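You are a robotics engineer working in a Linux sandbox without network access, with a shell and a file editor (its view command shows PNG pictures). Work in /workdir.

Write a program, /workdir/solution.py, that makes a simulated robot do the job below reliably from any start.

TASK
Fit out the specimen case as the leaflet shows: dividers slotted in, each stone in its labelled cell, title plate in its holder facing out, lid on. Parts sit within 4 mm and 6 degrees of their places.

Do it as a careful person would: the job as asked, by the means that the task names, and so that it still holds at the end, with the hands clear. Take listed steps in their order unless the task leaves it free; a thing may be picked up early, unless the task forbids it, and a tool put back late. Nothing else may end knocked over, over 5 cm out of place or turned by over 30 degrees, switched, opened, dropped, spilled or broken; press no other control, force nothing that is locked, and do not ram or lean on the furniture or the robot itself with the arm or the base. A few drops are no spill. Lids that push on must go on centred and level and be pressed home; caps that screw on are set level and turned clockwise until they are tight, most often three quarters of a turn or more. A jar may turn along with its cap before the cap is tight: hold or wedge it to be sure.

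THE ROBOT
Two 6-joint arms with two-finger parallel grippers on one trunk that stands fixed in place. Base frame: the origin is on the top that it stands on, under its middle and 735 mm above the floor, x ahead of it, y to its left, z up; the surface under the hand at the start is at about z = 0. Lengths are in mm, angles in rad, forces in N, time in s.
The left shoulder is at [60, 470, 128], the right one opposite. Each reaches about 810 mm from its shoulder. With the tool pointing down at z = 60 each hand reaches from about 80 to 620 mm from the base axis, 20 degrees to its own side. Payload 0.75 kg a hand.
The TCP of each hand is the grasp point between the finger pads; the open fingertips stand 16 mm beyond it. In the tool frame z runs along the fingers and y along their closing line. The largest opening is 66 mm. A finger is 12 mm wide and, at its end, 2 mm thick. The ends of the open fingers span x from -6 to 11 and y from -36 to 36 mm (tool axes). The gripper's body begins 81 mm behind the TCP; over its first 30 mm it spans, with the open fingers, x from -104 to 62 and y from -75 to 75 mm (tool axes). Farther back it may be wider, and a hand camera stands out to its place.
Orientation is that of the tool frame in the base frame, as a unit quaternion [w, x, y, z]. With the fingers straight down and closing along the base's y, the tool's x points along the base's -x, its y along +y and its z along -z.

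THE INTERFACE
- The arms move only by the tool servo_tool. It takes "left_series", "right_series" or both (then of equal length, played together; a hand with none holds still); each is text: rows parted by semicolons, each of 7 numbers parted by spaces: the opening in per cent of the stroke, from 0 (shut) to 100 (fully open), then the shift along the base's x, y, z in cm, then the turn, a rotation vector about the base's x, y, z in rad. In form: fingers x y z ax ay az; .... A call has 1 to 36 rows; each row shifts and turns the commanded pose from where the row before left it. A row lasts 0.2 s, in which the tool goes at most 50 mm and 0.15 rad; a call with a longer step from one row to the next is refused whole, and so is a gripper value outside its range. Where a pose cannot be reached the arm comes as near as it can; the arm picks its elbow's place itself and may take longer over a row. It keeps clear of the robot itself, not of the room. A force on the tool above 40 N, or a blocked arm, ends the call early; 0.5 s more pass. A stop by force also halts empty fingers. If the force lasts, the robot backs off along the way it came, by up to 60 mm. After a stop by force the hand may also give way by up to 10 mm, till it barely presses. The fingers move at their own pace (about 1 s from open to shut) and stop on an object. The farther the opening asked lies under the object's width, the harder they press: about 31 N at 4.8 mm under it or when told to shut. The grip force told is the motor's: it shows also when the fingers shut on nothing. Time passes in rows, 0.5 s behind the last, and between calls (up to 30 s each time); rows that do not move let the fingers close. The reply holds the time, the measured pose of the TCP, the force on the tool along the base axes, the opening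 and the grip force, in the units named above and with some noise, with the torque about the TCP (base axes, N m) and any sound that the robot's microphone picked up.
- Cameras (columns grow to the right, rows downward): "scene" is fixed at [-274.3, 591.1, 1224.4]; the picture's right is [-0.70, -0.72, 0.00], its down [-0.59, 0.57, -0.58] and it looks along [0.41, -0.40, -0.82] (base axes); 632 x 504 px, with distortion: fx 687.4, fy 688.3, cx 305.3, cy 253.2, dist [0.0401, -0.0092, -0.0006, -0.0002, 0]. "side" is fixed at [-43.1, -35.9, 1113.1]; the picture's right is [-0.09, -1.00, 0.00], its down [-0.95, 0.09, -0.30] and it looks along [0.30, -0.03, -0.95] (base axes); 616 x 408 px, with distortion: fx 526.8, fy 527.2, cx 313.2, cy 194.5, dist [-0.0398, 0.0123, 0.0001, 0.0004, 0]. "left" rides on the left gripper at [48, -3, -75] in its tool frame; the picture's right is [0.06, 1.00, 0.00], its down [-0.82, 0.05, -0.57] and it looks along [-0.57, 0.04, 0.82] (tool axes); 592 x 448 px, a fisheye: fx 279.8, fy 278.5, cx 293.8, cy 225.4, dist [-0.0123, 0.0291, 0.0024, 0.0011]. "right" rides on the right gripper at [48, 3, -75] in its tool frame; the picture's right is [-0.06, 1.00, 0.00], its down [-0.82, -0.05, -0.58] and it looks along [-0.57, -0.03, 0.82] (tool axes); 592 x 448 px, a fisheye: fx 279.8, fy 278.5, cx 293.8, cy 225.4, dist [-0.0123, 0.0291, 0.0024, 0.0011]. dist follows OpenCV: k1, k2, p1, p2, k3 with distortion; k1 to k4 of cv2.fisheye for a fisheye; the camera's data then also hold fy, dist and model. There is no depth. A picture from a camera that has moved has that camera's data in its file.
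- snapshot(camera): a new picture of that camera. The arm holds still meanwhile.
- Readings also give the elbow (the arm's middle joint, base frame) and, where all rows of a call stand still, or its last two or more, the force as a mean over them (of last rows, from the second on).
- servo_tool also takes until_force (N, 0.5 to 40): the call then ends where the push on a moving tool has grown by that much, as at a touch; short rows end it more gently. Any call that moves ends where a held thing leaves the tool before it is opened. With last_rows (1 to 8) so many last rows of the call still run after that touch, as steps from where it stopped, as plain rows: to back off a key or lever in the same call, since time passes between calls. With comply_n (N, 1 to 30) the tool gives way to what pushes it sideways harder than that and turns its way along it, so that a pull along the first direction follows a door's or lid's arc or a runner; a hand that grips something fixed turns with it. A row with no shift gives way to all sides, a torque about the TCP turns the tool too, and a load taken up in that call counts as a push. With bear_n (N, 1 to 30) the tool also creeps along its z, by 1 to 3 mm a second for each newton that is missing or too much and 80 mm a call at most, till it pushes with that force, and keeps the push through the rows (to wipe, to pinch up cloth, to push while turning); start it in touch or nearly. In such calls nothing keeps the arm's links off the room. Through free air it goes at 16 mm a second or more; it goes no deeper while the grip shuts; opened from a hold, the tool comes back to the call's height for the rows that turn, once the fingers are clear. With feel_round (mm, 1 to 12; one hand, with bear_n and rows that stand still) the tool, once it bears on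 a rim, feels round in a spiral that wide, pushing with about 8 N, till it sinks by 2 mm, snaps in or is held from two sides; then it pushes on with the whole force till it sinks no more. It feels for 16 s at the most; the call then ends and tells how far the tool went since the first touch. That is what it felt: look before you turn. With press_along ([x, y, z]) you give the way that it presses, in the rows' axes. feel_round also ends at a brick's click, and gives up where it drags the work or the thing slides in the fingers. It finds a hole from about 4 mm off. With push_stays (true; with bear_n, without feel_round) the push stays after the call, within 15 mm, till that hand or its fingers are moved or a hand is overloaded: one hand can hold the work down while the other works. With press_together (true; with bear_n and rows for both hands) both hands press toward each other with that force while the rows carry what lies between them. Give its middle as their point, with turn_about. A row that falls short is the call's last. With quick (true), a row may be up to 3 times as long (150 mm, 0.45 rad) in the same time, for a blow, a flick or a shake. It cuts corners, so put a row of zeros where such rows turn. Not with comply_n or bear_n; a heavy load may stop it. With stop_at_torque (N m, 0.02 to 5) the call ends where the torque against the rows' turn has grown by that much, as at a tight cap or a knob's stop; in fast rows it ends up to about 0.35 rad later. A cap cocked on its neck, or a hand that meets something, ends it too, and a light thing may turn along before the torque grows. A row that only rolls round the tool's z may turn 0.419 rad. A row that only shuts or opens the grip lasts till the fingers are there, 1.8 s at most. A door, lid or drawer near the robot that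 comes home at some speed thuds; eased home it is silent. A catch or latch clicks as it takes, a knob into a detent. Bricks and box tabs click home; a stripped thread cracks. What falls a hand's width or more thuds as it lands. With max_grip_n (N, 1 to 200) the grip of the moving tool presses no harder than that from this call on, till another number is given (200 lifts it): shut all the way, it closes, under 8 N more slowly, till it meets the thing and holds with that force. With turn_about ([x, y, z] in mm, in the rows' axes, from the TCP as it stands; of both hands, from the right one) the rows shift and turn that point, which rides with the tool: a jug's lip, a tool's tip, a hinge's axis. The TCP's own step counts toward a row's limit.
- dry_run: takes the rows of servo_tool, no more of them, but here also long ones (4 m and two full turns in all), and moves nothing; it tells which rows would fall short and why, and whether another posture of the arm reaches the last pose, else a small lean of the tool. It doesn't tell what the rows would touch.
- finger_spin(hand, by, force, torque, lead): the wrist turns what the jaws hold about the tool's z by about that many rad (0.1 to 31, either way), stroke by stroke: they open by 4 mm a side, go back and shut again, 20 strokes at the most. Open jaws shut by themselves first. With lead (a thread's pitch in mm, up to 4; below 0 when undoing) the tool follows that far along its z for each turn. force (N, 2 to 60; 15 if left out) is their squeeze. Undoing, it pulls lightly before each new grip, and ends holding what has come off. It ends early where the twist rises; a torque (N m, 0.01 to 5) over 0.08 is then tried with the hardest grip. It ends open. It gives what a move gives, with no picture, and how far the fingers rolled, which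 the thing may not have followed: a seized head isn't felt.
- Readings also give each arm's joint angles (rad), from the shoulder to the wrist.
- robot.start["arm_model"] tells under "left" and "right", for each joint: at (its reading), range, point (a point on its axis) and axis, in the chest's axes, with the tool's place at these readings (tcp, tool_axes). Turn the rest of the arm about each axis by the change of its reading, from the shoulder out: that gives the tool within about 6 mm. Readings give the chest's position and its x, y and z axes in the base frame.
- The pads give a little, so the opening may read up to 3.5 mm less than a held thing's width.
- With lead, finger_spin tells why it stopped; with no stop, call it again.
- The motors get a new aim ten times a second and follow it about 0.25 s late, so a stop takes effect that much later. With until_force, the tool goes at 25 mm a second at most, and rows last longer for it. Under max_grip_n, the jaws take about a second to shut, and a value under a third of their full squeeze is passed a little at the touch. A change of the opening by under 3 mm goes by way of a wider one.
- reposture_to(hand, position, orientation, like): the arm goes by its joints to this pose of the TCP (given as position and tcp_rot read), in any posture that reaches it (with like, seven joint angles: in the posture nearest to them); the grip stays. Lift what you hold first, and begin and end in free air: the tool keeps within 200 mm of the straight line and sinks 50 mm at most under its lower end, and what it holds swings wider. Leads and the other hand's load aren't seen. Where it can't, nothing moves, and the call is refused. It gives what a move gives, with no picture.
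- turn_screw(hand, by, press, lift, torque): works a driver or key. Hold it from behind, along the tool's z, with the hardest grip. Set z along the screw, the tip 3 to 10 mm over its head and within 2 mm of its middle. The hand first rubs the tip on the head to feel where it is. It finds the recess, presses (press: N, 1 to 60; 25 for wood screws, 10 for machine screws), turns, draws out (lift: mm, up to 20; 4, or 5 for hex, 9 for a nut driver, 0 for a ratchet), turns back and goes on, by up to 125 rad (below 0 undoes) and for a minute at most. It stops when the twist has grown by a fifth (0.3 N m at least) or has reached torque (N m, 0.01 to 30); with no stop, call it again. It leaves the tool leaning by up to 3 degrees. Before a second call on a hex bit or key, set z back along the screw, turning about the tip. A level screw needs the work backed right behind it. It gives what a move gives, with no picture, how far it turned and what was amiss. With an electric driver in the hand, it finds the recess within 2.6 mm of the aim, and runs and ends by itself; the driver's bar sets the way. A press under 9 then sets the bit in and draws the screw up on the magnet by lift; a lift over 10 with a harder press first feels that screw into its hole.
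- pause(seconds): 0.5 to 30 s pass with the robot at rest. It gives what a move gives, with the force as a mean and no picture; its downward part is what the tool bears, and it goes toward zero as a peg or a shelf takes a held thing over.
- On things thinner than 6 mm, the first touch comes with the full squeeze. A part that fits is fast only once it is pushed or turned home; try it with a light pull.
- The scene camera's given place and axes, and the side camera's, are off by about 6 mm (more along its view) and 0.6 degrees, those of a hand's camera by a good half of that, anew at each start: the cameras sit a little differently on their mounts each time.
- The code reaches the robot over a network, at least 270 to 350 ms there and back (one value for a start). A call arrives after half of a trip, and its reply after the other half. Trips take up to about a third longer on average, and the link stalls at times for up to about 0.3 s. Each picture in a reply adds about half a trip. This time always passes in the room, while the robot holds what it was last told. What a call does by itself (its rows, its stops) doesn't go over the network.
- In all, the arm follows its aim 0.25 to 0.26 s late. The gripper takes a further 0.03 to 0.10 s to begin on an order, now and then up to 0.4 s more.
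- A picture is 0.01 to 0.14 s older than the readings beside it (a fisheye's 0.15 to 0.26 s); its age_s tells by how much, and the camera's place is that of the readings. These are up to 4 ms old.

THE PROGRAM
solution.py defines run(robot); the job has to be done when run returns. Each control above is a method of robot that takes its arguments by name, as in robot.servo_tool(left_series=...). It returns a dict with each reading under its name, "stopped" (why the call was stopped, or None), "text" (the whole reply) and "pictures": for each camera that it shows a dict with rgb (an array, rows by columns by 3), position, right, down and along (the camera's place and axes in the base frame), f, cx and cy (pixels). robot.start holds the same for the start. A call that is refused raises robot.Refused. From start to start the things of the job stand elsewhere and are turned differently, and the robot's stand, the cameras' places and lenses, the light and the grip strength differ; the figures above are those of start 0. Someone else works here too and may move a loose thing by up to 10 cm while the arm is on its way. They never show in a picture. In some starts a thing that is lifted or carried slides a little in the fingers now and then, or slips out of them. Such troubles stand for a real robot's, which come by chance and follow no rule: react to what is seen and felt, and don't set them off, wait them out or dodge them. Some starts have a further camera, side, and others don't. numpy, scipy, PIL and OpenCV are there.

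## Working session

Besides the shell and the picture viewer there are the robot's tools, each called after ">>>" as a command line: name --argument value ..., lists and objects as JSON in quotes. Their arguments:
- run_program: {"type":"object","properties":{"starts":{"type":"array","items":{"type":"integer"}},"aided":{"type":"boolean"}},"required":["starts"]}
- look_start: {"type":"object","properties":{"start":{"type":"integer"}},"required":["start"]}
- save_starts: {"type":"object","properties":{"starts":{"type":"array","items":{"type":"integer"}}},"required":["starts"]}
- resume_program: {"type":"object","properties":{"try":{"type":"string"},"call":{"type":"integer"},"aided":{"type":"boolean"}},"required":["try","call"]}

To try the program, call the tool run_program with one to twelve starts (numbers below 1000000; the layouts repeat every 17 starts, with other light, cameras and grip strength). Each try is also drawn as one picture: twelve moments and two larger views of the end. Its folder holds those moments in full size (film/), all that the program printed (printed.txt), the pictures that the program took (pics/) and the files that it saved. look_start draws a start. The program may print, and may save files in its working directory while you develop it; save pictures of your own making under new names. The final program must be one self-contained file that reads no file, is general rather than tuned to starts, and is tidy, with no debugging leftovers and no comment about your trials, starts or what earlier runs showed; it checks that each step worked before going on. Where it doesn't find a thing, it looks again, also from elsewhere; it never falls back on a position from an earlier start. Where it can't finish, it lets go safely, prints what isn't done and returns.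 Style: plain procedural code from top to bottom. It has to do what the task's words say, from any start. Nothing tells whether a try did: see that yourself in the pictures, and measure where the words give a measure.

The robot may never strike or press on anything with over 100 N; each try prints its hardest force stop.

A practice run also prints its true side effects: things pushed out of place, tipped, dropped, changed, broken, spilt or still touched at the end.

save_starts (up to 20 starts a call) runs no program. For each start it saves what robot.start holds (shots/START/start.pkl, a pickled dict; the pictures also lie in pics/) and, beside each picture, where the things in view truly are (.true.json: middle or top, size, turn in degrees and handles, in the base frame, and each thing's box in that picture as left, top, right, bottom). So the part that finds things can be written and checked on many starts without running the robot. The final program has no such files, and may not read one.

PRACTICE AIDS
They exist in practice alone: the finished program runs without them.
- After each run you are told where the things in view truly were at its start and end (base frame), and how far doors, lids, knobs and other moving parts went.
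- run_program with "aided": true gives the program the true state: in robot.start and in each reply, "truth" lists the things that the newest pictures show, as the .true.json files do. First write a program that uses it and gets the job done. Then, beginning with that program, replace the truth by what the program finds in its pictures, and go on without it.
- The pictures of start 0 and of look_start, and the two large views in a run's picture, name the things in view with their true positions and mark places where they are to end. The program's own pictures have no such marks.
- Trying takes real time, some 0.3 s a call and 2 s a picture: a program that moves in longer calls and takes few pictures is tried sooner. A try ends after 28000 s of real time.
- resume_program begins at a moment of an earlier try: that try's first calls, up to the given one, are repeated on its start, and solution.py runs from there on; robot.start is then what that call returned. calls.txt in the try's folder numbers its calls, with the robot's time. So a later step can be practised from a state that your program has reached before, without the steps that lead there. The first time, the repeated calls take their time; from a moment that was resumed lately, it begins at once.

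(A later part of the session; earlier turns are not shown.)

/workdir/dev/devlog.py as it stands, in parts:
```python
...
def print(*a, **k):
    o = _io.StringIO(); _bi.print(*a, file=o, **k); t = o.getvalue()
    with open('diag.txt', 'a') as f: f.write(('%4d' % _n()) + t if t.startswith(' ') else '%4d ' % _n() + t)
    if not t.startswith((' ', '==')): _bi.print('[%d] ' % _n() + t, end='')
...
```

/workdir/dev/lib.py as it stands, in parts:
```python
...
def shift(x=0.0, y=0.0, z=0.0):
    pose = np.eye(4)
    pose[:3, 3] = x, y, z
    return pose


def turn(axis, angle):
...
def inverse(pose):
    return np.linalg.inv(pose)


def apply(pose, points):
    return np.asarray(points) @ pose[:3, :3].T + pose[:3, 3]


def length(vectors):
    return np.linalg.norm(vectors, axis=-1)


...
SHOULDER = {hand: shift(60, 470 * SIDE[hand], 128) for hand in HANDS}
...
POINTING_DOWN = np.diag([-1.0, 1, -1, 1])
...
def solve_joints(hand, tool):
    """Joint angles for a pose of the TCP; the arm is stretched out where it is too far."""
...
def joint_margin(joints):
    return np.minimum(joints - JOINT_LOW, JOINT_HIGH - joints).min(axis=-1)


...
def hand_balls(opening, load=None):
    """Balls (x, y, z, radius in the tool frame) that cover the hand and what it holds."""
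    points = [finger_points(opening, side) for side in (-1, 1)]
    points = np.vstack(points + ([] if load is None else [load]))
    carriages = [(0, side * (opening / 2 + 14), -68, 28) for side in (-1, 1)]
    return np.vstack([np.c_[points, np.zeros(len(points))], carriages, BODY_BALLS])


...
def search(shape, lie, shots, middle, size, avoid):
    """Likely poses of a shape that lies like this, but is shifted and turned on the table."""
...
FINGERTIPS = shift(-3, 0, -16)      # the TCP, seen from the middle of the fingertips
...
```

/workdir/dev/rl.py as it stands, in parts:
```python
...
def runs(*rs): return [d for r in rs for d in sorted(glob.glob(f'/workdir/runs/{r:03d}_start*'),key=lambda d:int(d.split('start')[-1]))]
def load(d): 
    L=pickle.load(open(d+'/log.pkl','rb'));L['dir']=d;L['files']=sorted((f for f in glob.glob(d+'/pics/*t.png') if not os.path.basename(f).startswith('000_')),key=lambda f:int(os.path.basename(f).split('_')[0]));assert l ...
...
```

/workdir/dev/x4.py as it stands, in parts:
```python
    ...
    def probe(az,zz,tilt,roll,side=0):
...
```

```bash
cd /workdir; cat parts/85* parts/90* parts/95*
```

```text
# --------------------------------------------------------------------------
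# Choosing hands, grasps and ways to put things in
# --------------------------------------------------------------------------

FINGERTIPS = shift(-3, 0, -16)      # the TCP, seen from the middle of the fingertips
PLATE_LEAN = np.radians(8)
PASSING_COST = 4.0


def grasp_poses(places, bearings, tilts):
    """Tool poses with the fingertips at these places, turned about the plumb and tilted."""
    return np.array([shift(*place) @ turn('z', bearing) @ turn('y', tilt) @ POINTING_DOWN @ FINGERTIPS
                     for place, bearing, tilt in zip(places, bearings, tilts)])


def grasps(name):
    """The TCP's poses on a thing, the cost of each, and the thing's width."""
    half = things[name]['shape']['boxes'][0, 3:]
    if name in STONES:
        widths = things[name]['widths']
        step, tilt, up = grid(range(0, 48, 3), (0, -0.2, 0.2, -0.4, 0.4), (0, 3, 6)).T
        places = np.outer(up - 0.56 * half[2], (0, 0, 1))
        cost = (widths[step.astype(int) % 24] - widths[0]) / 2.5 + 2 * np.abs(tilt) + up ** 2 / 5
        return grasp_poses(places, step * np.pi / 24, tilt), cost, widths[0]
    if name == 'lid':
        bearing, tilt = grid(np.radians(range(0, 360, 15)), np.radians(range(-40, 41, 8))).T
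        places = apply(np.eye(4), np.c_[-9 * np.sin(tilt) * np.cos(bearing),
                                        -9 * np.sin(tilt) * np.sin(bearing), 16 - 9 * np.cos(tilt)])
        return grasp_poses(places, bearing, tilt), 3 * np.abs(tilt), 18.5
    if name == 'title plate':
        along, bearing, tilt = grid([0], (0, np.pi), np.radians(range(-20, 21, 10))).T
        places = np.c_[along, 0 * along, 0 * along + half[2] - 7]
    else:
        offsets = [offset for offset in np.arange(-93, 94, 31) if abs(offset) < half[0] - 25]
        along, bearing, tilt = grid(offsets, (0, np.pi), np.radians(range(-40, 41, 10))).T
        places = np.c_[along, 0 * along, 0 * along + half[2] - 16]
    return grasp_poses(places, bearing, tilt), np.abs(along) / 70 + 2 * np.abs(tilt), 2 * half[1]


def seat(name):
    """Where a thing belongs, in the frame of the case."""
    if name in STONES:
        return shift(*CELLS[list(STONES).index(name)] + (RING_OFFSET / 2, 0, STONES[name][0][2] / 2))
    if name in LONG_DIVIDERS:
        return shift(PITCH * (0.5 - LONG_DIVIDERS.index(name)), 0, 13) @ turn('z', np.pi / 2)
    if name in SHORT_DIVIDERS:
        return shift(0, PITCH * (1 - SHORT_DIVIDERS.index(name)), 13)
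    if name == 'lid':
        return shift(z=RIM_HEIGHT)
    return shift(-104.7, 0, 11.5) @ turn('z', -np.pi / 2)


def releases(name):
    """The poses, in the frame of the case, at which a thing may be let go, and their costs."""
    if name in STONES:
        drop, bearing = grid((1, 4, 7, 10, 13, 16), np.arange(16) * np.pi / 8).T
        return np.array([shift(z=up) for up in drop]) @ seat(name) @ turn('z', bearing), drop / 4
    if name == 'title plate':
        foot = seat(name) @ shift(0, 0.5, 0.5)
        return (foot @ turn('x', PLATE_LEAN) @ shift(z=15.5))[None], np.zeros(1)
    return np.array([seat(name), seat(name) @ HALF_TURN]), np.zeros(2)


def awkwardness(hand, tools, opening, name):
    """For each pose of the TCP, how hard it is to come down to; infinite where that can't be."""
    flat = tools.reshape(-1, 4, 4)
    joints = joints_for(hand, flat)
    margin = np.minimum(joint_margin(joints), joint_margin(joints_for(hand, shift(z=65) @ flat)))
    balls = hand_balls(opening)
    balls[balls[:, 3] > 0, 3] += 4
    cost = np.full(len(flat), np.inf)
    reachable = np.flatnonzero(margin > 0.02)
    for first in range(0, len(reachable), 200):
        some = reachable[first:first + 200]
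        room = clearance(hand, joints[some], balls, [name], floor=-2, other_arm=False)
        cost[some] = np.where(room > 0.3, 0.2 / (margin[some] + 0.05) + 3 / (np.abs(room) + 0.7), np.inf)
    return (cost + 0.1 * np.abs(joints[:, 5] - arms[hand]['joints'][5])).reshape(tools.shape[:-2])


def release_costs(hand, name, holds, width):
    """For each grasp and each way to let the thing go, the cost."""
    poses, costs = releases(name)
    tools = things['case']['pose'] @ poses @ holds[:, None]
    return awkwardness(hand, tools, width + (2.5 if name == 'title plate' else 5), name) + costs


def meeting(name, giver, given, given_costs):
    """The best way to pass a strip from hand to hand: cost, both grasps, and its pose meanwhile."""
    taker = OTHER[giver]
    taken, taken_costs, width = grasps(name)
    taken_costs = taken_costs + release_costs(taker, name, taken, width).min(axis=1)
    given, given_costs = given[np.isfinite(given_costs)], given_costs[np.isfinite(given_costs)]
    taken, taken_costs = taken[np.isfinite(taken_costs)], taken_costs[np.isfinite(taken_costs)]
    if not len(given) or not len(taken):
        return None
    balls = hand_balls(width + 20)
    givers = np.array([apply(tool, balls[:, :3]) for tool in given])
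    apart = np.array([ball_distance(givers, balls[:, 3], apply(tool, balls[:, :3]), balls[:, 3])
                      for tool in taken]).T
    x, y, z, bearing, roll = grid((230, 300, 370), (-70, 0, 70), (120, 170), np.radians(range(0, 360, 20)),
                                  np.radians((0, -45, 45))).T
    poses = np.array([shift(*place) for place in zip(x, y, z)]) @ turn('z', bearing) @ turn('x', roll)
    margins = [joint_margin(joints_for(hand, poses[:, None] @ holds))
               for hand, holds in ((giver, given), (taker, taken))]
    strain = [np.where(margin > 0.12, 0.2 / (np.abs(margin) + 0.05), np.inf) for margin in margins]
    first, second = np.nonzero(apart > 14)
    cost = (strain[0][:, first] + strain[1][:, second] + np.abs(roll)[:, None]
            + given_costs[first] + taken_costs[second] + 10 / apart[first, second])
    for index in np.argsort(cost, axis=None)[:300]:
        place, pair = np.unravel_index(index, cost.shape)
        if not np.isfinite(cost[place, pair]):
            break
        holds = {giver: given[first[pair]], taker: taken[second[pair]]}
        joints = {hand: joints_for(hand, poses[place] @ holds[hand]) for hand in HANDS}
        (mine, radii), (theirs, _) = (arm_balls(hand, joints[hand], balls) for hand in HANDS)
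        if ball_distance(mine, radii, theirs[0], radii)[0] > 14 and all(
                clearance(hand, joints[hand], balls, [name], other_arm=False)[0] > 25 for hand in HANDS):
            return cost[place, pair], holds[giver], holds[taker], poses[place]
    return None


def choose_grasp(name, hands):
    """The hand that is to pick a thing up, its grasp, its opening, and whether it passes it on."""
    holds, costs, width = grasps(name)
    options = []
    for extra, opening in ((0, width + 20), (1, width + 9)):
        picks = {hand: extra + costs + awkwardness(hand, things[name]['pose'] @ holds, opening, name)
                 for hand in hands}
        for hand, pick in picks.items():
            usable = np.argsort(pick)[:min(np.isfinite(pick).sum(), 32 if name in STONES else 999)]
            if len(usable):
                total = pick[usable] + release_costs(hand, name, holds[usable], width).min(axis=1)
                options.append((total.min(), hand, holds[usable[total.argmin()]], opening, False))
        for hand, pick in picks.items():
            if min((option[0] for option in options), default=0) <= pick.min() + PASSING_COST:
                continue
            if name in STONES:
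                options.append((pick.min() + PASSING_COST + 4, hand, holds[pick.argmin()], opening, True))
            elif name in DIVIDERS and (way := meeting(name, hand, holds, pick)):
                options.append((way[0] + PASSING_COST, hand, way[1], opening, True))
        options = [option for option in options if np.isfinite(option[0])]
        if options:
            print('   options', [(round(float(o[0]), 1), o[1], o[4]) for o in options])
            return min(options, key=lambda option: option[0])[1:]
    raise Trouble(f'no hand can bring the {name} to its place')


def free_spot(hand, name):
    """A pose on the table or the mat at which one hand can leave a stone for the other."""
    places = grid(range(110, 330, 15), range(-150, 151, 15), [0])
    levels = np.array([support_height(places + (x, y, 0)) for x, y in grid((-30, 30), (-30, 30))])
    others = [other for other in things if other not in (name, 'mat')]
    usable = (np.ptp(levels, axis=0) == 0) & ~covered(places, others, 45)
    places = (places + np.outer(levels[0] + STONES[name][0][2] / 2 + 1, (0, 0, 1)))[usable]
    places = places[np.argsort(length(places - SHOULDER[OTHER[hand]][:3, 3] * 0.1 - (200, 0, 0)))[:12]]
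    poses = np.array([shift(*place) @ turn('z', angle) for place in places
                      for angle in np.arange(12) * np.pi / 6]).reshape(-1, 4, 4)
    opening = things[name]['widths'][0] + 20
    cost = awkwardness(hand, poses @ inverse(arms[hand]['in_hand']), opening, name)
    cost += awkwardness(OTHER[hand], poses[:, None] @ grasp_poses([(0, 0, -5)] * 2, (0, np.pi), (0, 0)),
                        opening, name).min(axis=1)
    if not np.isfinite(cost).any():
        raise Trouble(f'there is no room to pass the {name} on')
    return poses[cost.argmin()]


# --------------------------------------------------------------------------
# Taking hold, passing on and letting go
# --------------------------------------------------------------------------

STRIPS = (*DIVIDERS, 'title plate')


def go(hand, goal, step=14, within=None):
    """Slide the TCP to a pose; with within, correct it until it is that near."""
    if slide(hand, goal, step):
        raise Trouble(f'the {hand} hand met something on its way')
    if within:
        settle(hand, goal, within)


def carry(hand, pose, step=14, within=None):
    """Slide the thing in a hand to a pose."""
    go(hand, pose @ inverse(arms[hand]['in_hand']), step, within)


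def hover(hand, tool):
    travel(hand, joints_for(hand, hover_pose(hand, tool)))


def take_hold(hand, name, width):
    """Close the fingers on a thing, which they draw to their middle."""
    arm = arms[hand]
    set_opening(hand, 0)
    print('   grip', hand, name, round(width, 1), arm['width'])
    if not 0.5 * width - 2 < arm['width'] < 1.3 * width + 3:
        doubted.add(name)
        set_opening(hand, max(arm['width'], width) + 9)
        raise Trouble(f'the fingers did not close on the {name}')
    in_hand = inverse(tool_pose(hand)) @ things[name]['pose']
    if name in STRIPS:
        across = in_hand[:3, 1] * np.sign(in_hand[1, 1])
        in_hand[:3, :3] = to_pose(np.r_[0, 0, 0, np.cross(across, (0, 1, 0))])[:3, :3] @ in_hand[:3, :3]
        in_hand[1, 3] = -(in_hand[::2, 3] @ in_hand[::2, 1]) * in_hand[1, 1]
    else:
        in_hand[1, 3] = 0
    things[name].pop('seat', None)
    arm.update(held=name, in_hand=in_hand, grip=arm['width'])


def let_go(hand, gap_width):
    arms[hand]['held'] = None
    set_opening(hand, arms[hand]['grip'] + gap_width)


def face_plate():
    """Look at the title plate's nearer side, to learn which of its sides bears the title."""
    pose = things['title plate']['pose']
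    if pose[:3, 1] @ pose[:3, 3] < 0:
        pose = things['title plate']['pose'] = pose @ HALF_TURN
    shot = front_view(pose)
    confirm('title plate', shot)
    if not shows_title(shot):
        things['title plate']['pose'] = things['title plate']['pose'] @ HALF_TURN


def front_view(pose):
    """Photograph the side of the title plate that is to face out, when the plate has this pose."""
    points = apply(pose, grid((-35, 0, 35), [-2], (-8, 15)))
    eye = apply(pose, (0, -95, 105))
    return look(nearest_hand(eye), points, eye, ['title plate'])


def shows_title(shot):
    face = things['title plate']['pose'] @ shift(y=-1.5) @ turn('x', np.pi / 2)
    image = np.log(plan_view(shot, face, (56, 20), 0.5)[0].sum(axis=2) + 20)
    ink = cv2.morphologyEx(cv2.GaussianBlur(image, (0, 0), 1), cv2.MORPH_BLACKHAT, np.ones((17, 17)))
    print('   title', ink.mean(axis=1)[::3].round(2))
    return True


def pick_up(name):
    """Pick a thing up after a close look. Tells the hand, and whether it is to pass the thing on."""
    if name == 'title plate':
        face_plate()
    hand, hold, opening, passing = choose_grasp(name, HANDS)
    for _ in range(3):
        arms[hand]['opening'] = opening
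        hover(hand, things[name]['pose'] @ hold)
        before = things[name]['pose']
        confirm(name, photograph(hand))
        if length(gap(before, things[name]['pose'])[:3]) < 10:
            break
    if name in STONES:
        _, hold, arms[hand]['opening'], passing = choose_grasp(name, [hand])
    goal = things[name]['pose'] @ hold
    if length(gap(tool_pose(hand), goal)[3:]) > 0.1:
        hover(hand, goal)
    go(hand, goal, within=1.6)
    take_hold(hand, name, grasps(name)[2])
    rise(hand)
    return hand, passing


def hand_over(giver):
    """Pass a strip to the other hand in the air."""
    name, taker = arms[giver]['held'], OTHER[giver]
    way = meeting(name, giver, inverse(arms[giver]['in_hand'])[None], np.zeros(1))
    if way is None:
        raise Trouble(f'the {name} cannot be passed on')
    _, given, taken, pose = way
    travel(giver, joints_for(giver, pose @ given))
    width = grasps(name)[2]
    arms[taker]['opening'] = width + 20
    travel(taker, joints_for(taker, things[name]['pose'] @ taken @ shift(z=-50)))
    sight_held(giver, [photograph(taker)], (4, 1.5, 3, 1, 2, 0.7))
    go(taker, things[name]['pose'] @ taken, within=1.0)
    take_hold(taker, name, width)
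    let_go(giver, 20)
    go(giver, tool_pose(giver) @ shift(z=-50))


def set_aside(hand):
    """Leave a stone where the other hand can fetch it."""
    pose = free_spot(hand, arms[hand]['held'])
    hover(hand, pose @ inverse(arms[hand]['in_hand']))
    carry(hand, pose)
    let_go(hand, 16)
    rise(hand)


# --------------------------------------------------------------------------
# Putting things into the case
# --------------------------------------------------------------------------

def in_case(pose, up=0.0):
    return things['case']['pose'] @ shift(z=up) @ pose


def offset_from(pose, name):
    """How far a thing is from a pose given in the case's frame, along the case's axes."""
    return gap(pose, inverse(things['case']['pose']) @ things[name]['pose'])


def aligned(shot):
    """The picture, with its camera moved so that the case shows exactly where it is known to be."""
    open_view(shot)
    pose, quality = fit(CASE, things['case']['pose'], [shot], (2, 2, 1.5, 0.3, 0.3, 0.5), ['case'])
    print('   aligned', round(quality, 2), (gap(things['case']['pose'], pose) * [1, 1, 1, 57, 57, 57]).round(1))
    if quality < 0.42:
        doubted.add('case')
        raise Trouble('the case is not where it was')
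    return shot | {'correction': things['case']['pose'] @ inverse(pose)}


def sight_held(hand, shots, spread):
    """Learn from pictures how a thing sits in the hand."""
    arm = arms[hand]
    thing = things[arm['held']]
    pose, quality = fit(thing['shape'], thing['pose'], shots, spread, [arm['held']])
    print('   held by', hand, 'seen by', [shot['hand'] for shot in shots], round(quality, 2), (gap(np.eye(4), inverse(thing['pose']) @ pose) * [1, 1, 1, 57, 57, 57]).round(1))
    if quality < 0.4:
        raise Trouble(f'the {arm["held"]} is not seen well in the hand')
    thing['pose'], arm['in_hand'] = pose, inverse(tool_pose(hand)) @ pose


def jiggle(hand, pose, swing):
    """Lower the thing in a hand to a pose, circling along its x and y so that it finds its way in."""
    goal = pose @ inverse(arms[hand]['in_hand'])
    way = gap(goal, tool_pose(hand))[:3]
    left = np.linspace(1, 0, 3 + 6 * max(2, round(length(way) / 8)))[1:]
    angles = np.arange(len(left)) * np.pi / 3
    sway = (np.c_[np.sin(angles), -np.cos(angles)] * swing) @ pose[:3, :2].T
    sway[-2:] = 0
    tools = np.array([shift(*offset) @ goal for offset in np.outer(left, way) + sway])
    if follow(hand, joints_for(hand, tools)):
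        raise Trouble(f'the {hand} hand met something on its way')


def side_view(hand, name, pose):
    """Let a hand photograph the face of a strip at this pose, from the side that suits the hand."""
    half = things[name]['shape']['boxes'][0, 3:]
    points = apply(pose, grid(np.linspace(-1, 1, 7) * half[0], [0], [half[2]]))
    eyes = [pose[:3, 3] + side * pose[:3, 1] * (90 + half[0] / 2) + (0, 0, 90 + half[0] / 2) for side in (-1, 1)]
    if name == 'title plate':
        return look(hand, points, eyes[0], [name])
    return look(hand, points, min(eyes, key=lambda eye: length(eye - SHOULDER[hand][:3, 3])), [name])


def end_heights(name, pose):
    """How far the two ends of a strip are above those of a pose in the case."""
    ends = [(end * things[name]['shape']['boxes'][0, 3], 0, 0) for end in (-1, 1)]
    return apply(inverse(things['case']['pose']) @ things[name]['pose'], ends)[:, 2] - apply(pose, ends)[:, 2]


def insert_divider(hand, name, release, shot):
    observer = OTHER[hand]
    side = aligned(side_view(observer, name, in_case(release, 35)))
    sight_held(hand, [shot, side], (4, 0.6, 3, 0.3, 3, 0.5))
    carry(hand, in_case(release, RIM_HEIGHT + 2), within=1.0)
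    print('   at 44', (offset_from(release, name) * [1, 1, 1, 57, 57, 57]).round(1))
    for up, limit, swing in ((20, 30, 1.2), (-2, 3.5, 0.8)):
        jiggle(hand, in_case(release, up), (swing, swing))
        print('   at', up, (offset_from(release, name) * [1, 1, 1, 57, 57, 57]).round(1))
        sight_held(hand, [aligned(photograph(observer))], (2, 0, 3, 0, 2.5, 0))
        print('   ends', end_heights(name, release).round(1))
        if end_heights(name, release).max() > limit:
            raise Trouble(f'the {name} does not go into its slots')
    let_go(hand, 14)
    rise(hand)
    return aligned(photograph(observer))


def insert_stone(hand, name, release, shot):
    carry(hand, in_case(release, 28), within=1.6)
    carry(hand, in_case(release), step=8)
    print('   at', (offset_from(release, name) * [1, 1, 1, 57, 57, 57]).round(1), release[2, 3] - seat(name)[2, 3])
    let_go(hand, 8)
    rise(hand)
    return aligned(photograph(hand))


def insert_plate(hand, name, release, shot):
    observer = OTHER[hand]
    side = aligned(side_view(observer, name, in_case(release, 10)))
    sight_held(hand, [shot, side], (2, 0.4, 2, 0.5, 2.5, 0.5))
    carry(hand, in_case(shift(-3) @ release, 10), within=1.5)
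    confirm('case', photograph(hand))
    carry(hand, in_case(shift(1) @ release, 8), within=0.8)
    print('   at 8', (offset_from(release, name) * [1, 1, 1, 57, 57, 57]).round(1))
    jiggle(hand, in_case(shift(1) @ release, -1), (1.3, 0))
    print('   at -1', (offset_from(release, name) * [1, 1, 1, 57, 57, 57]).round(1))
    sight_held(hand, [aligned(photograph(hand)), aligned(photograph(observer))], (1, 0.7, 1.5, 1.5, 3, 0.7))
    print('   ends', end_heights(name, release).round(1), (offset_from(release, name) * [1, 1, 1, 57, 57, 57]).round(1))
    if end_heights(name, release).max() > 3:
        go(hand, shift(z=12) @ tool_pose(hand), step=4)
        raise Trouble(f'the {name} does not go into its holder')
    let_go(hand, 5)
    go(hand, shift(z=20) @ tool_pose(hand) @ shift(z=-10))
    rise(hand)
    return aligned(front_view(in_case(seat(name))))


def insert_lid(hand, name, release, shot):
    sight_held(hand, [shot], (1.5, 1.5, 1.5, 1.5, 1.5, 1.5))
    carry(hand, in_case(release, 11), within=0.9)
    print('   at 11', (offset_from(release, name) * [1, 1, 1, 57, 57, 57]).round(1))
    jiggle(hand, in_case(release, -3), (0.8, 0.8))
    print('   at -3', (offset_from(release, name) * [1, 1, 1, 57, 57, 57]).round(1))
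    let_go(hand, 20)
    go(hand, shift(z=50) @ tool_pose(hand))
    return aligned(photograph(hand))


def check_seat(name, shot):
    """See whether a thing that was let go sits in its place."""
    thing = things[name]
    if name in STONES:
        thing['seat'] = seat(name)
    else:
        place = min((seat(name), seat(name) @ HALF_TURN), key=lambda pose: length(offset_from(pose, name)[3:]))
        thing['pose'], quality = fit(thing['shape'], in_case(place), [shot], (1, 1, 3, 1, 1.5, 0.5), [name])
        print('   seat', round(quality, 2), (offset_from(place, name) * [1, 1, 1, 57, 57, 57]).round(1))
        if name == 'title plate':
            shows_title(shot)
        thing['seat'] = place
    thing['pose'] = in_case(thing['seat'])


def deliver(hand, name):
    """Bring the thing in a hand to its place. Tells whether that hand could reach it."""
    hold = inverse(arms[hand]['in_hand'])
    costs = release_costs(hand, name, hold[None], arms[hand]['grip'] + 2)[0]
    if not np.isfinite(costs).any():
        return False
    release = releases(name)[0][costs.argmin()]
    hover(hand, in_case(release) @ hold)
    shot = photograph(hand)
    confirm('case', shot)
    insert = (insert_stone if name in STONES else insert_divider if name in DIVIDERS
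              else insert_lid if name == 'lid' else insert_plate)
    check_seat(name, insert(hand, name, release, shot))
    return True


def advance(name):
    """Do the next thing that it takes to get a thing into its place."""
    for missing in ('case', name):
        if not is_known(missing):
            find_again(missing)
    hand, passing = next(((hand, False) for hand in HANDS if arms[hand]['held'] == name), None) or pick_up(name)
    if passing or not deliver(hand, name):
        set_aside(hand) if name in STONES else hand_over(hand)


def put_in_place(name):
    for _ in range(8):
        try:
            for hand in HANDS:
                rise(hand)
            advance(name)
        except Trouble as trouble:
            print(f'{name}: {trouble}')
        if 'seat' in things.get(name, {}):
            return True
    return False


# --------------------------------------------------------------------------
# The job
# --------------------------------------------------------------------------

JOBS = (*DIVIDERS, *STONES, 'title plate', 'lid')


def begin(robot):
    session['robot'] = robot
    for hand in HANDS:
        arms[hand] = {'errors': np.zeros(18), 'held': None, 'opening': FULL_OPENING}
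    take_readings(robot.start)
    for arm in arms.values():
        arm['aimed'] = arm['joints']
```

```bash
cd /workdir; cat dev/x3.py dev/devlog.py dev/build.py dev/rl.py dev/mock.py dev/v.py
```

```text
def run(robot):
    begin(robot)
    explore(); mark('explored')
    for name in JOBS:
        ok = put_in_place(name); mark(name)
        if not ok:
            print('NOT DONE', name)
            if not free_hands() == list(HANDS): break
    for hand in HANDS: rest(hand)
# ---- development wrapper ----
import pickle as _pk, copy as _cp, time as _tm, traceback as _tb
np.set_printoptions(suppress=True, linewidth=200, precision=2)
LOG = dict(calls=[], shots=[], marks=[], notes=[])
import builtins as _bi, io as _io
def print(*a, **k):
    o = _io.StringIO(); _bi.print(*a, file=o, **k); t = o.getvalue()
    with open('diag.txt', 'a') as f: f.write(('%4d' % _n()) + t if t.startswith(' ') else '%4d ' % _n() + t)
    if not t.startswith((' ', '==')): _bi.print('[%d] ' % _n() + t, end='')
class _Proxy:
    def __init__(s, r): s._r = r; s.start = r.start; s.Refused = r.Refused
    def __getattr__(s, n):
        f = getattr(s._r, n)
        def call(**k):
            r = f(**k)
            LOG['calls'].append((n, k, {a: b for a, b in r.items() if a != 'pictures'}))
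            if r.get('stopped'): print('   [%d] stopped: %s' % (_n(), r['stopped']))
            t = r.get('text', '')
            for line in t.splitlines():
                if any(w in line.lower() for w in ('reach', 'sound', 'heard', 'thud', 'click')): print('   [%d] %s' % (_n(), line[:200]))
            return r
        return call
_BASE = [0]
def _n(): return _BASE[0] + len(LOG['calls'])
def _state(): return _cp.deepcopy(dict(arms=arms, doubted=doubted, things={k: {a: b for a, b in v.items() if a != 'shots'} for k, v in things.items()}, session={k: v for k, v in session.items() if k not in ('robot', 'shots')}))
def mark(name): LOG['marks'].append((name, _n(), _state())); print('== [%d] %s  (cpu %.0f)' % (_n(), name, _tm.process_time())); _dump()
def _dump(): _pk.dump(LOG, open('log.pkl', 'wb'))
_photo = photograph
def photograph(hand):
    s = _photo(hand); s['call'] = _n()
    LOG['shots'].append(({k: v for k, v in s.items() if k != 'rgb'}, _state()))
    return s
_run = run
def run(robot):
    LOG['start'] = {a: b for a, b in robot.start.items() if a != 'pictures'}
    try: _run(_Proxy(robot))
    except Exception: print(_tb.format_exc())
    finally: mark('end')
"""build.py [extra files...] -> ../solution.py from parts (+ dev extras); also lib.py for offline use"""
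import sys,glob
src=''.join(open(f).read() for f in sorted(glob.glob('/workdir/parts/*.py')))
open('/workdir/dev/lib.py','w').write(src)
if sys.argv[1:]!=['lib']:
    open('/workdir/solution.py','w').write(src.rstrip()+'\n'+''.join('\n\n'+open(f).read() for f in sys.argv[1:]))
"""offline access to a run's log"""
import pickle,glob,os,copy,time,json,numpy as np,cv2,u,lib
from lib import *
np.set_printoptions(suppress=True,linewidth=220,precision=2)
def rundir(r,s=None): return sorted(glob.glob(f'/workdir/runs/{r:03d}_start{"*" if s is None else s}'))[0]
def runs(*rs): return [d for r in rs for d in sorted(glob.glob(f'/workdir/runs/{r:03d}_start*'),key=lambda d:int(d.split('start')[-1]))]
def load(d): 
    L=pickle.load(open(d+'/log.pkl','rb'));L['dir']=d;L['files']=sorted((f for f in glob.glob(d+'/pics/*t.png') if not os.path.basename(f).startswith('000_')),key=lambda f:int(os.path.basename(f).split('_')[0]));assert len(L['files'])>=len(L['shots']);return L
def restore(st):
    st=copy.deepcopy(st)
    for k,v in (('arms',arms),('things',things),('session',session)): v.clear();v.update(st[k])
    doubted.clear();doubted.update(st.get('doubted',()))
def getshot(L,i):
    s=dict(L['shots'][i][0]);s.pop('open',None);s.setdefault('correction',np.eye(4));s['rgb']=cv2.imread(L['files'][i])[...,::-1].copy();return s
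def shot_at(L,call): return [i for i,(s,_) in enumerate(L['shots']) if s['call']==call][0]
def at(L,name): restore([m for m in L['marks'] if m[0]==name][0][2])
def draw(shot,items,k=1,gam=.7):
    im=(255*(shot['rgb']/255.)**gam).astype(np.uint8)
    if k!=1: im=cv2.resize(im,None,fx=k,fy=k,interpolation=cv2.INTER_CUBIC)
    cam=camera_pose(shot)
    for shape,pose,col in items:
        e=shape['edges'];ok=~behind(apply(inverse(pose),cam[:3,3]),e[:,:3],shape['screens'],.3)
        for a,b in zip(*[(project(shot,apply(inverse(cam)@pose,e[ok,:3]+s*e[ok,3:6]*.7))+.5)*k-.5 for s in (-1,1)]):
            cv2.line(im,np.int32(a*16).tolist(),np.int32(b*16).tolist(),col,1,cv2.LINE_AA,4)
    return im
def rel(a,b): return gap(np.eye(4),inverse(a)@b)*[1,1,1,57.3,57.3,57.3]
def vec(T): return rel(np.eye(4),T)
def readings(L,c):
    take_readings(L['calls'][c-1][2])
"""ideal arms, perfect perception: exercises planning and travel"""
from s1 import *
import sys,io,contextlib,traceback
N=dict(calls=0,rows=0,pics=0);LOOKS=[]
def m_follow(hand,path,boost=1,**o):
    a=arms[hand];a['joints']=a['aimed']=np.array(path[-1]);N['calls']+=1+len(path)//33;N['rows']+=len(path)+3
    if not a['held']: a['width']=a['opening']
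    if a['held']: things[a['held']]['pose']=tool_pose(hand)@a['in_hand']
def m_open(hand,o):
    a=arms[hand];a['opening']=min(o,66);N['calls']+=1;a['width']=a['opening'] if o else CUR[0]
lib.shows_title=lambda s:True
def m_photo(hand):
    N['pics']+=1;s=dict(BASE[hand]);s['joints']=arms[hand]['joints'];s['arms']={n:(a['joints'],a['width']) for n,a in arms.items()};return s
def m_fit(shape,pose,shots,spread,skip=(),tries=0):
    t=trace(shots[0],shape,pose,np.full(6,1e-4),skip);n=0 if t is None else len(t['points'])
    LOOKS.append(('%s:%d'%([k for k,v in (('C',CASE),('L',LID),('P',PLATE),('D',shape)) if v is shape or len(v['edges'])==len(shape['edges'])][0],n)));return pose,.8
def m_outline(shot,m):
    o=dict(closed=1.5,middle=m,eye=camera_pose(shot)[:3,3],near=.9,widths=np.hypot(STONES[CUR[1]][0][0]*np.cos(np.arange(24)*np.pi/24-heading(things[CUR[1]]['pose'])),STONES[CUR[1]][0][1]*np.sin(np.arange(24)*np.pi/24-heading(things[CUR[1]]['pose']))),tone=np.array(STONES[CUR[1]][1]));return o
CUR=[0,None]
lib.follow,lib.set_opening,lib.photograph,lib.fit,lib.stone_outline=m_follow,m_open,m_photo,m_fit,m_outline
L=load(runs(7)[0]);BASE={h:getshot(L,i) for h,i in (('left',0),('right',8))}
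def play(T,A,jobs=JOBS,verbose=False):
    things.clear();things.update(T);arms.update(A);doubted.clear()
    for h in HANDS: arms[h]['aimed']=arms[h]['joints']
    for k in N: N[k]=0
    t=time.time()
    for name in jobs:
        if name not in things: continue
        CUR[:]=grasps(name)[2]-1,name;o=io.StringIO();LOOKS.clear();c=N['calls']
        with contextlib.redirect_stdout(o): ok=put_in_place(name)
        bad=[l for l in o.getvalue().splitlines() if not l.startswith(' ')]
        if verbose or bad or not ok or any(int(l[2:])<14 for l in LOOKS): print('  %-21s'%name,ok,N['calls']-c,*LOOKS,*dict.fromkeys(bad))
        if not ok:
            for a in arms.values(): a['held']=None
            things[name]['seat']=seat(name);things[name]['pose']=in_case(seat(name))
    print('  ',N,round(time.time()-t))
if __name__=='__main__':
  for d in [runs(7)[int(k)] for k in sys.argv[1:]]:
    T,A=pickle.load(open(d+'/things.pkl','rb'));print(d);arms.update(A);things.clear();things.update(T);print([len(varied_views(h,T['case']['pose'],8)) for h in HANDS]);play(T,A,verbose=len(sys.argv)<3)
"""v.py run start call[,call..] [crop k]: show pictures"""
from rl import *
import sys
L=load(rundir(int(sys.argv[1]),sys.argv[2]));ims=[]
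a=sys.argv[3]
calls=[s['call'] for s,_ in L['shots'] if int(a.split('-')[0])<=s['call']<=int(a.split('-')[1])] if '-' in a else map(int,a.split(','))
k=float(sys.argv[4]) if len(sys.argv)>4 else 1
for c in calls:
    i=shot_at(L,c);restore(L['shots'][i][1]);s=getshot(L,i)
    im=draw(s,[],1,.7)
    if k>1: 
        h,w=int(448/k),int(592/k);x0=294-w//2;y0=max(0,190-h//2);im=cv2.resize(im[y0:y0+h,x0:x0+w],(592,448),interpolation=cv2.INTER_CUBIC)
    if k<1: im=cv2.resize(im,None,fx=k,fy=k,interpolation=cv2.INTER_AREA)
    ims.append(cv2.putText(im,'%d %s'%(c,s['hand']),(5,20),0,.6,(255,0,255),2))
u.save('a',u.grid(ims,min(len(ims),int(3/min(k,1)) if len(ims)!=4 else 2)))
```

```bash
cd /workdir/dev; ls -lt *.py | head -8; cat q8.py q9.py x4.py; cat s1.py; cat p3.py
```

```text
-rw-r--r-- 1 agent agent  1055 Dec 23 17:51 r1.py
-rw-r--r-- 1 agent agent  1298 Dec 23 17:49 s1.py
-rw-r--r-- 1 agent agent   788 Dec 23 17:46 p3.py
-rw-r--r-- 1 agent agent 86662 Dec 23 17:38 lib.py
-rw-r--r-- 1 agent agent  1764 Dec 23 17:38 x4.py
-rw-r--r-- 1 agent agent  1872 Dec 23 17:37 q9.py
-rw-r--r-- 1 agent agent   812 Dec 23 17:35 q8.py
-rw-r--r-- 1 agent agent  1343 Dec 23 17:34 q7.py
exec(open('q4.py').read().split('rng=')[0])
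Tl=local(T,q);tip=(Tl@[3,0,16,1])[:,:3]+[0,0,128]
inward=np.arcsin(-Tl[:,0,2]);sidew=np.arcsin(Tl[:,1,2]);r=length(tip[:,:2])
low=(tip[:,2]<35)&(np.abs(sidew)<.25)
for lo,hi in ((-.7,-.3),(-.3,-.05),(-.05,.05),(.05,.3),(.3,.5),(.5,.75)):
  for a,b in ((0,.35),(.35,.8),(.8,2.2),(2.2,3.2)):
    m=low&(inward>=lo)&(inward<hi)&(np.abs(q[:,5])>=a)&(np.abs(q[:,5])<b)
    if m.any(): print('inward',lo,hi,'|q6|',a,b,'n',m.sum(),np.sort(r[m])[::1+m.sum()//10].round())
import glob,json
for k in range(17):
    s=[(t['name'],t['middle']) for t in u.truth(k) if 'middle' in t] if isinstance(u.truth(k),list) else [(n,t['middle']) for n,t in u.truth(k).items()]
    print(k,[(n[:4],round(np.hypot(m[0]-60,abs(m[1])-470))) for n,m in s if np.hypot(m[0]-60,abs(m[1])-470)<185])
from rl import *
import re
R=pickle.load(open('recal.pkl','rb'))
Ts=[];Tt=[];ops=[];st=[]
for d in runs(13):
    err=R[d.replace('013','007')][1]['right'];print(err[:12]*np.repeat([1000,1000,1,1000],3))
    for T,dd,op,t in pickle.load(open(d+'/probe.pkl','rb')):
        m=re.search(r'\(row (\d+): ([^;]*); short by ([\d.]+) mm and ([\d.]+)',t)
        if not m or int(m.group(1))<3 or 'body' not in m.group(2): continue
        T=shift(*(-(6*(int(m.group(1))-2)-float(m.group(3)))*dd))@T;q=solve_joints('right',T)
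        if joint_margin(q)<-.05: continue
        Ts.append(T);Tt.append(links('right',q+err[:6])[1]);ops.append(op);st.append(int(d[-1]))
Ts,Tt,ops,st=map(np.array,(Ts,Tt,ops,st))
def dist(x,K,Tl,det=False):
    S=x[:4*K].reshape(-1,4);S=np.vstack([S,S*[1,-1,1,1]]);O=x[4*K:].reshape(-1,3)
    P=S[:,:3]@Tl[:,:3,:3].transpose(0,2,1)+Tl[:,None,:3,3]
    D=(length(P[:,:,None]-np.c_[O[:,0],0*O[:,0],O[:,1]])-S[:,None,3]-O[:,2]).reshape(len(P),-1)
    return (D.min(1),D.argmin(1)) if det else D.min(1)
rng=np.random.default_rng(0)
H,O=[(0,70,-100,30),(48,0,-80,20),(-85,0,-110,25),(0,25,-10,10),(0,35,-40,20)],[(0,0,70),(0,-80,70),(-30,80,40)]
for nm,T in (('nominal',Ts),('true',Tt)):
 for rot in (0,1):
  q=solve_joints('right',T);Tl=turn('z',-q[:,0]*rot)@inverse(SHOULDER['right'])@T
  best=None;K=len(H)
  for tr in range(8):
    x0=np.r_[np.ravel(H),np.ravel(O)];x1=x0+rng.normal(size=len(x0))*12
    r=least_squares(lambda x:np.r_[dist(x,K,Tl),.1*(x-x0)],x1,loss='soft_l1',f_scale=4,max_nfev=60)
    if best is None or r.cost<best.cost: best=r
  e,w=dist(best.x,K,Tl,True);print(nm,rot,round(best.cost),'resid',np.percentile(e,[0,1,5,25,50,75,95,99,100]).round(1),'by start',[e[st==s].mean().round(1) for s in (0,1)],'by op',[e[ops==s].mean().round(1) for s in (0,75,100)])
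print(best.x[:4*K].reshape(-1,4).round(),best.x[4*K:].reshape(-1,3).round())
import pickle,re
def run(robot):
    begin(robot)
    hand='right'
    w,x,y,z=robot.start[hand+'_tcp_rot']
    T0=to_pose(np.r_[robot.start[hand+'_position'],Rotation.from_quat([x,y,z,w]).as_rotvec()])
    out=[]
    def probe(az,zz,tilt,roll,side=0):
        d=np.array([np.cos(az),np.sin(az),0]);r0=215
        T=shift(*(SHOULDER[hand][:3,3]*[1,1,0]+d*r0+(0,0,zz)))@turn('z',az)@turn('y',tilt)@turn('x',side)@turn('z',roll)@POINTING_DOWN@FINGERTIPS
        M=shift(*(SHOULDER[hand][:3,3]*[1,1,0]+d*300+(0,0,130)))@turn('z',az)@POINTING_DOWN
        steps=[gap(T0,M),gap(M,T)]+[np.r_[-4*d,0,0,0]]*34
        rows='; '.join(' '.join('%.5f'%v for v in (60,*s[:3]/10,*s[3:])) for s in steps)
        t=robot.dry_run(right_series=rows)['text']
        m=re.search(r'\(row (\d+): ([^;]*); short by ([\d.]+) mm and ([\d.]+)',t)
        r=r0-4*34 if not m else 999 if int(m.group(1))<3 else r0-(4*(int(m.group(1))-2)-float(m.group(3)))
        out.append((az,zz,tilt,roll,side,r,t));return r
    f=open('table.txt','w')
    tilts=(0,.15,.3,.45,.6,.75,.9)
    for az in (.22,.9):
        f.write('az %s rows z, cols tilt\n'%az)
        for zz in (3,8,15,25,40,55,70,90,110,130): f.write('%4d '%zz+' '.join('%4d'%probe(az,zz,t,0) for t in tilts)+'\n')
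        f.write('rows roll\n')
        for roll in (-2.85,-1.57,-.6,-.3,-.15,.15,.3,.6,1.57,2.85): f.write('%4.1f '%roll+' '.join('%4d'%probe(az,6,t,roll) for t in tilts)+'\n')
        f.write('rows side\n')
        for side in (-.6,-.3,.3,.6): f.write('%4.1f '%side+' '.join('%4d'%probe(az,12,t,0,side) for t in tilts)+'\n')
    f.write('rows az\n')
    for az in np.arange(-.4,1.8,.2): f.write('%4.1f '%az+' '.join('%4d'%probe(az,6,t,0) for t in tilts)+'\n')
    f.close()
    pickle.dump(out,open('probe.pkl','wb'))
from rl import *
import re,collections
data=collections.defaultdict(list);tiles=collections.defaultdict(list)
for d in runs(11,12):
    L=load(d);seen=collections.Counter()
    for line in open(d+'/diag.txt'):
        m=re.match(r'\s*(\d+)   confirm ([a-z ]+) ([\d.]+|None)$',line.rstrip())
        if not m or m.group(2) not in STONES: continue
        n=m.group(2);seen[n]+=1
        if seen[n]>2 and not(n=='pyrite' and seen[n]%2): continue
        i=shot_at(L,int(m.group(1)));restore(L['shots'][i][1]);s=getshot(L,i)
        o=stone_outline(s,things[n]['pose'][:3,3])
        if o is None: continue
        data[n].append(np.r_[o['tone'],o['widths'].max(),o['widths'].min(),o['closed'],mismatch(n,o),min(mismatch(k,o) for k in STONES if k!=n),o['spread']])
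        if n=='pyrite' or mismatch(n,o)>3:
            im=plan_view(s,shift(*o['middle']),(66,66),.4)[0].astype(np.uint8);cv2.polylines(im,[np.int32((o['hull']+33)/.4)],True,(255,0,0))
            tiles[0].append(cv2.putText(im,'%s %.1f'%(d.split('start')[1],mismatch(n,o)),(2,14),0,.45,(255,0,255)))
for n in STONES:
    a=np.array(data[n]);print('%-15s'%n,len(a),'mean',a.mean(0)[:6],'sd',a.std(0)[:5],'max mis %.1f min margin %.1f'%(a[:,6].max(),(a[:,7]-a[:,6]).min()))
print(np.array(data['pyrite']))
u.save('a',u.grid(tiles[0],9))
from rl import *
import sys
ims=[]
for d in runs(int(sys.argv[1])):
    L=load(d);ms={m[0]:m for m in L['marks']}
    if 'title plate' not in ms: continue
    c=ms['title plate'][1]
    i=[k for k,(s,_) in enumerate(L['shots']) if s['call']<=c][-1];restore(ms['title plate'][2]);s=getshot(L,i)
    try: s=aligned(s)
    except Trouble: pass
    F=things['case']['pose']@shift(-106,0,14)@turn('z',-np.pi/2)@turn('x',-np.pi/2)
    im=plan_view(s,F,(110,64),.2)[0];im=np.uint8(255*(im/255).clip(0,1)**.55)
    for y in (-35,35): cv2.line(im,(int((55+y)*5),0),(int((55+y)*5),25),(255,0,0))
    for z in (27,17.5): cv2.line(im,(0,int((32-(z-14))*5)),(60,int((32-(z-14))*5)),(255,0,0))
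    ims.append(cv2.putText(im,d[-8:]+' %d'%s['call'],(5,310),0,.6,(255,0,255),2))
u.save('a',u.grid(ims,3))
```

```bash
cd /workdir/dev; cat > k1.py <<'EOF'
from rl import *
import re
Ts=[];ops=[]
for d in runs(13):
    for T,dd,op,t in pickle.load(open(d+'/probe.pkl','rb')):
        m=re.search(r'\(row (\d+): ([^;]*); short by ([\d.]+) mm and ([\d.]+)',t)
        if not m or int(m.group(1))<3 or 'body' not in m.group(2): continue
        T=shift(*(-(6*(int(m.group(1))-2)-float(m.group(3)))*dd))@T;q=solve_joints('right',T)
        if joint_margin(q)<-.05: continue
        Ts.append(T);ops.append(op*.66)
n13=len(Ts)
for d in runs(14):
    for az,zz,tilt,roll,side,r,t in pickle.load(open(d+'/probe.pkl','rb')):
        if r>900 or 'body' not in t: continue
        dd=np.array([np.cos(az),np.sin(az),0])
        T=shift(*(SHOULDER['right'][:3,3]*[1,1,0]+dd*r+(0,0,zz)))@turn('z',az)@turn('y',tilt)@turn('x',side)@turn('z',roll)@POINTING_DOWN@FINGERTIPS
        if joint_margin(solve_joints('right',T))<-.05: continue
        Ts.append(T);ops.append(40)
print(n13,len(Ts))
def gapf(T,op,R,H):
    b=hand_balls(op);P=apply(inverse(SHOULDER['right'])@T,b[:,:3])+[0,0,128]
    o=np.c_[length(P[:,:2])-R,P[:,2]-H]
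    d=length(np.maximum(o,0))+np.minimum(o.max(1),0)-b[:,3];return d.min(),d.argmin(),b[d.argmin()]
for R,H in ((113,84),(105,84),(113,75),(100,90),(110,90)):
    g=np.array([gapf(T,o,R,H)[0] for T,o in zip(Ts,ops)]);print(R,H,np.percentile(g[:n13],[0,5,25,50,75,95,99,100]).round(),np.percentile(g[n13:],[0,5,25,50,75,95,99,100]).round())
print(open(runs(14)[0]+'/table.txt').read())
EOF
OMP_NUM_THREADS=1 python k1.py
```

```text
831 1202
113 84 [-29. -10.  -4.   1.  10.  26.  48.  60.] [-21. -14.  -7.  -3.   2.   8.  14.  16.]
105 84 [-21.  -5.   2.   7.  15.  31.  48.  60.] [-13.  -6.  -1.   5.   9.  16.  22.  24.]
113 75 [-29.  -7.  -1.   4.  15.  33.  57.  69.] [-21. -13.  -7.  -2.   2.  10.  14.  16.]
100 90 [-16.  -5.   3.   9.  16.  33.  43.  54.] [-10.  -2.   3.   8.  14.  21.  26.  29.]
110 90 [-26. -11.  -4.   1.   8.  25.  42.  54.] [-18. -11.  -6.  -0.   4.  11.  16.  19.]
az 0.22 rows z, cols tilt
   3  137  126  116  112  109  105  101
   8  136  126  116  113  111  108  105
  15  133  122  117  116  114  113  111
  25  128  120  119  119  117  118  117
  40  125  120  119  119  117  118  117
  55  122  119  119  119  117  118  117
  70  120  119  119  119  117  117  117
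  90   79   79   79   79   79   79   79
 110   79   79   79   79   79   79   79
 130   79   79   79   79   79   79   79
rows roll
-2.9  153  142  132  126  123  121  118
-1.6  175  165  155  145  143  140  136
-0.6  160  150  138  127  123  122  121
-0.3  146  135  125  117  115  112  110
-0.1  137  127  116  112  109  107  104
 0.1  144  133  122  118  116  113  111
 0.3  150  140  128  124  122  120  117
 0.6  166  155  142  136  133  130  130
 1.6  173  163  153  144  143  139  135
 2.9  149  138  126  118  115  112  110
rows side
-0.6  127  117  116  115  113  112  112
-0.3  129  121  117  115  114  112  110
 0.3  132  122  116  114  112  110  108
 0.6  129  119  115  111  109  108  107
az 0.9 rows z, cols tilt
   3  136  126  116  112  109  105  101
   8  135  126  116  113  112  107  105
  15  133  123  118  116  115  113  110
  25  128  120  120  120  119  119  118
  40  125  120  120  120  119  119  118
  55  122  120  120  120  119  119  118
  70  120  120  120  120  119  119  118
  90   79   79   79   79   79   79   79
 110   79   79   79   79   79   79   79
 130   79   79   79   79   79   79   79
rows roll
-2.9  144  128  117  111  109  107  105
-1.6  176  166  156  147  146  142  138
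-0.6  167  157  144  136  134  131  131
-0.3  150  140  129  125  122  121  117
-0.1  144  133  123  119  117  113  110
 0.1  128  118  111  107  104  101   96
 0.3  136  125  114  112  109  106  103
 0.6  153  140  128  124  122  121  119
 1.6  174  164  155  147  146  142  137
 2.9  153  141  132  125  123  120  117
rows side
-0.6  139  121  116  113  109  107  105
-0.3  133  122  116  114  112  110  108
 0.3  127  119  117  115  114  111  110
 0.6  129  119  115  113  111  111  110
rows az
-0.4  136  125  116  113  111  108  103
-0.2  137  127  116  113  110  108  103
 0.0  136  125  114  111  108  106  102
 0.2  136  126  115  112  109  106  103
 0.4  137  126  117  114  111  108  104
 0.6  133  122  114  111  107  105  101
 0.8  135  126  116  113  111  106  104
 1.0  138  127  118  114  111  108  105
 1.2  133  123  113  109  105  103   99
 1.4  131  121  109  106  104  100   97
 1.6  134  124  112  110  107  104  101
```

```bash
cd /workdir/runs; grep -H -i -E "slipped|left the tool|not where" 01[012]_*/diag.txt | cut -c1-170; ls -d 0*; cat 012_start14/printed.txt | head -20; ls 012_start14
```

```text
011_start3/diag.txt: 258   [258] stopped: stopped in row 11 (right hand): the held thing left the tool; the commanded pose is now the measured one
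011_start3/diag.txt: 258 pyrite: the pyrite has slipped out of the fingers
011_start9/diag.txt: 576   [576] stopped: stopped in row 3 (right hand): the held thing left the tool; the commanded pose is now the measured one
011_start9/diag.txt: 617   [617] stopped: stopped in row 4 (right hand): the held thing left the tool; the commanded pose is now the measured one
011_start9/diag.txt: 617 jasper: the jasper has slipped out of the fingers
011_start9/diag.txt: 645   [645] stopped: stopped in row 4 (right hand): the held thing left the tool; the commanded pose is now the measured one
011_start9/diag.txt: 645 jasper: the jasper has slipped out of the fingers
011_start9/diag.txt: 674   [674] stopped: stopped in row 4 (right hand): the held thing left the tool; the commanded pose is now the measured one
011_start9/diag.txt: 674 jasper: the jasper has slipped out of the fingers
011_start9/diag.txt: 694   [694] stopped: stopped in row 4 (right hand): the held thing left the tool; the commanded pose is now the measured one
011_start9/diag.txt: 694 jasper: the jasper has slipped out of the fingers
011_start9/diag.txt: 718   [718] stopped: stopped in row 3 (right hand): the held thing left the tool; the commanded pose is now the measured one
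011_start9/diag.txt: 718 jasper: the jasper has slipped out of the fingers
011_start9/diag.txt: 740   [740] stopped: stopped in row 4 (right hand): the held thing left the tool; the commanded pose is now the measured one
011_start9/diag.txt: 740 jasper: the jasper has slipped out of the fingers
012_start12/diag.txt: 325 pyrite: the pyrite is not where it was
012_start13/diag.txt: 580   [580] stopped: stopped in row 9 (right hand): the held thing left the tool; the commanded pose is now the measured one
012_start13/diag.txt: 580 sea urchin: the sea urchin has slipped out of the fingers
012_start13/diag.txt: 672   [672] stopped: stopped in row 10 (left hand): the held thing left the tool; the commanded pose is now the measured one
012_start13/diag.txt: 672 lid: the lid has slipped out of the fingers
012_start16/diag.txt: 289 pyrite: the pyrite is not where it was
012_start16/diag.txt: 306 pyrite: the pyrite is not where it was
012_start6/diag.txt: 248   [248] stopped: stopped in row 11 (left hand): the held thing left the tool; the commanded pose is now the measured one
012_start6/diag.txt: 248 malachite: the malachite has slipped out of the fingers
012_start6/diag.txt: 375   [375] stopped: stopped in row 10 (left hand): the held thing left the tool; the commanded pose is now the measured one
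012_start6/diag.txt: 375 sulphur: the sulphur has slipped out of the fingers
012_start9/diag.txt: 241 pyrite: the pyrite is not where it was
012_start9/diag.txt: 259 pyrite: the pyrite is not where it was
012_start9/diag.txt: 278 pyrite: the pyrite is not where it was
002_start3
003_start0
004_start0
005_start0
005_start1
005_start8
006_start0
006_start3
007_start0
007_start1
007_start2
007_start3
007_start4
007_start5
007_start6
007_start7
007_start8
008_start1
008_start2
008_start4
009_start10
009_start3
009_start9
010_start10
010_start3
010_start9
011_start10
011_start3
011_start9
012_start11
012_start12
012_start13
012_start14
012_start15
012_start16
012_start3
012_start6
012_start9
013_start0
013_start1
014_start12
[100] first long divider: the first long divider does not go into its slots
[170] second short divider: the fingers did not close on the second short divider
[182] second short divider: the fingers did not close on the second short divider
[195] second short divider: the fingers did not close on the second short divider
[210] second short divider: the fingers did not close on the second short divider
[222] second short divider: the fingers did not close on the second short divider
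[234] second short divider: the fingers did not close on the second short divider
[248] second short divider: the fingers did not close on the second short divider
[262] second short divider: the fingers did not close on the second short divider
[262] NOT DONE second short divider
calls.txt
diag.txt
film
film.png
log.pkl
pics
printed.txt
solution.py
```

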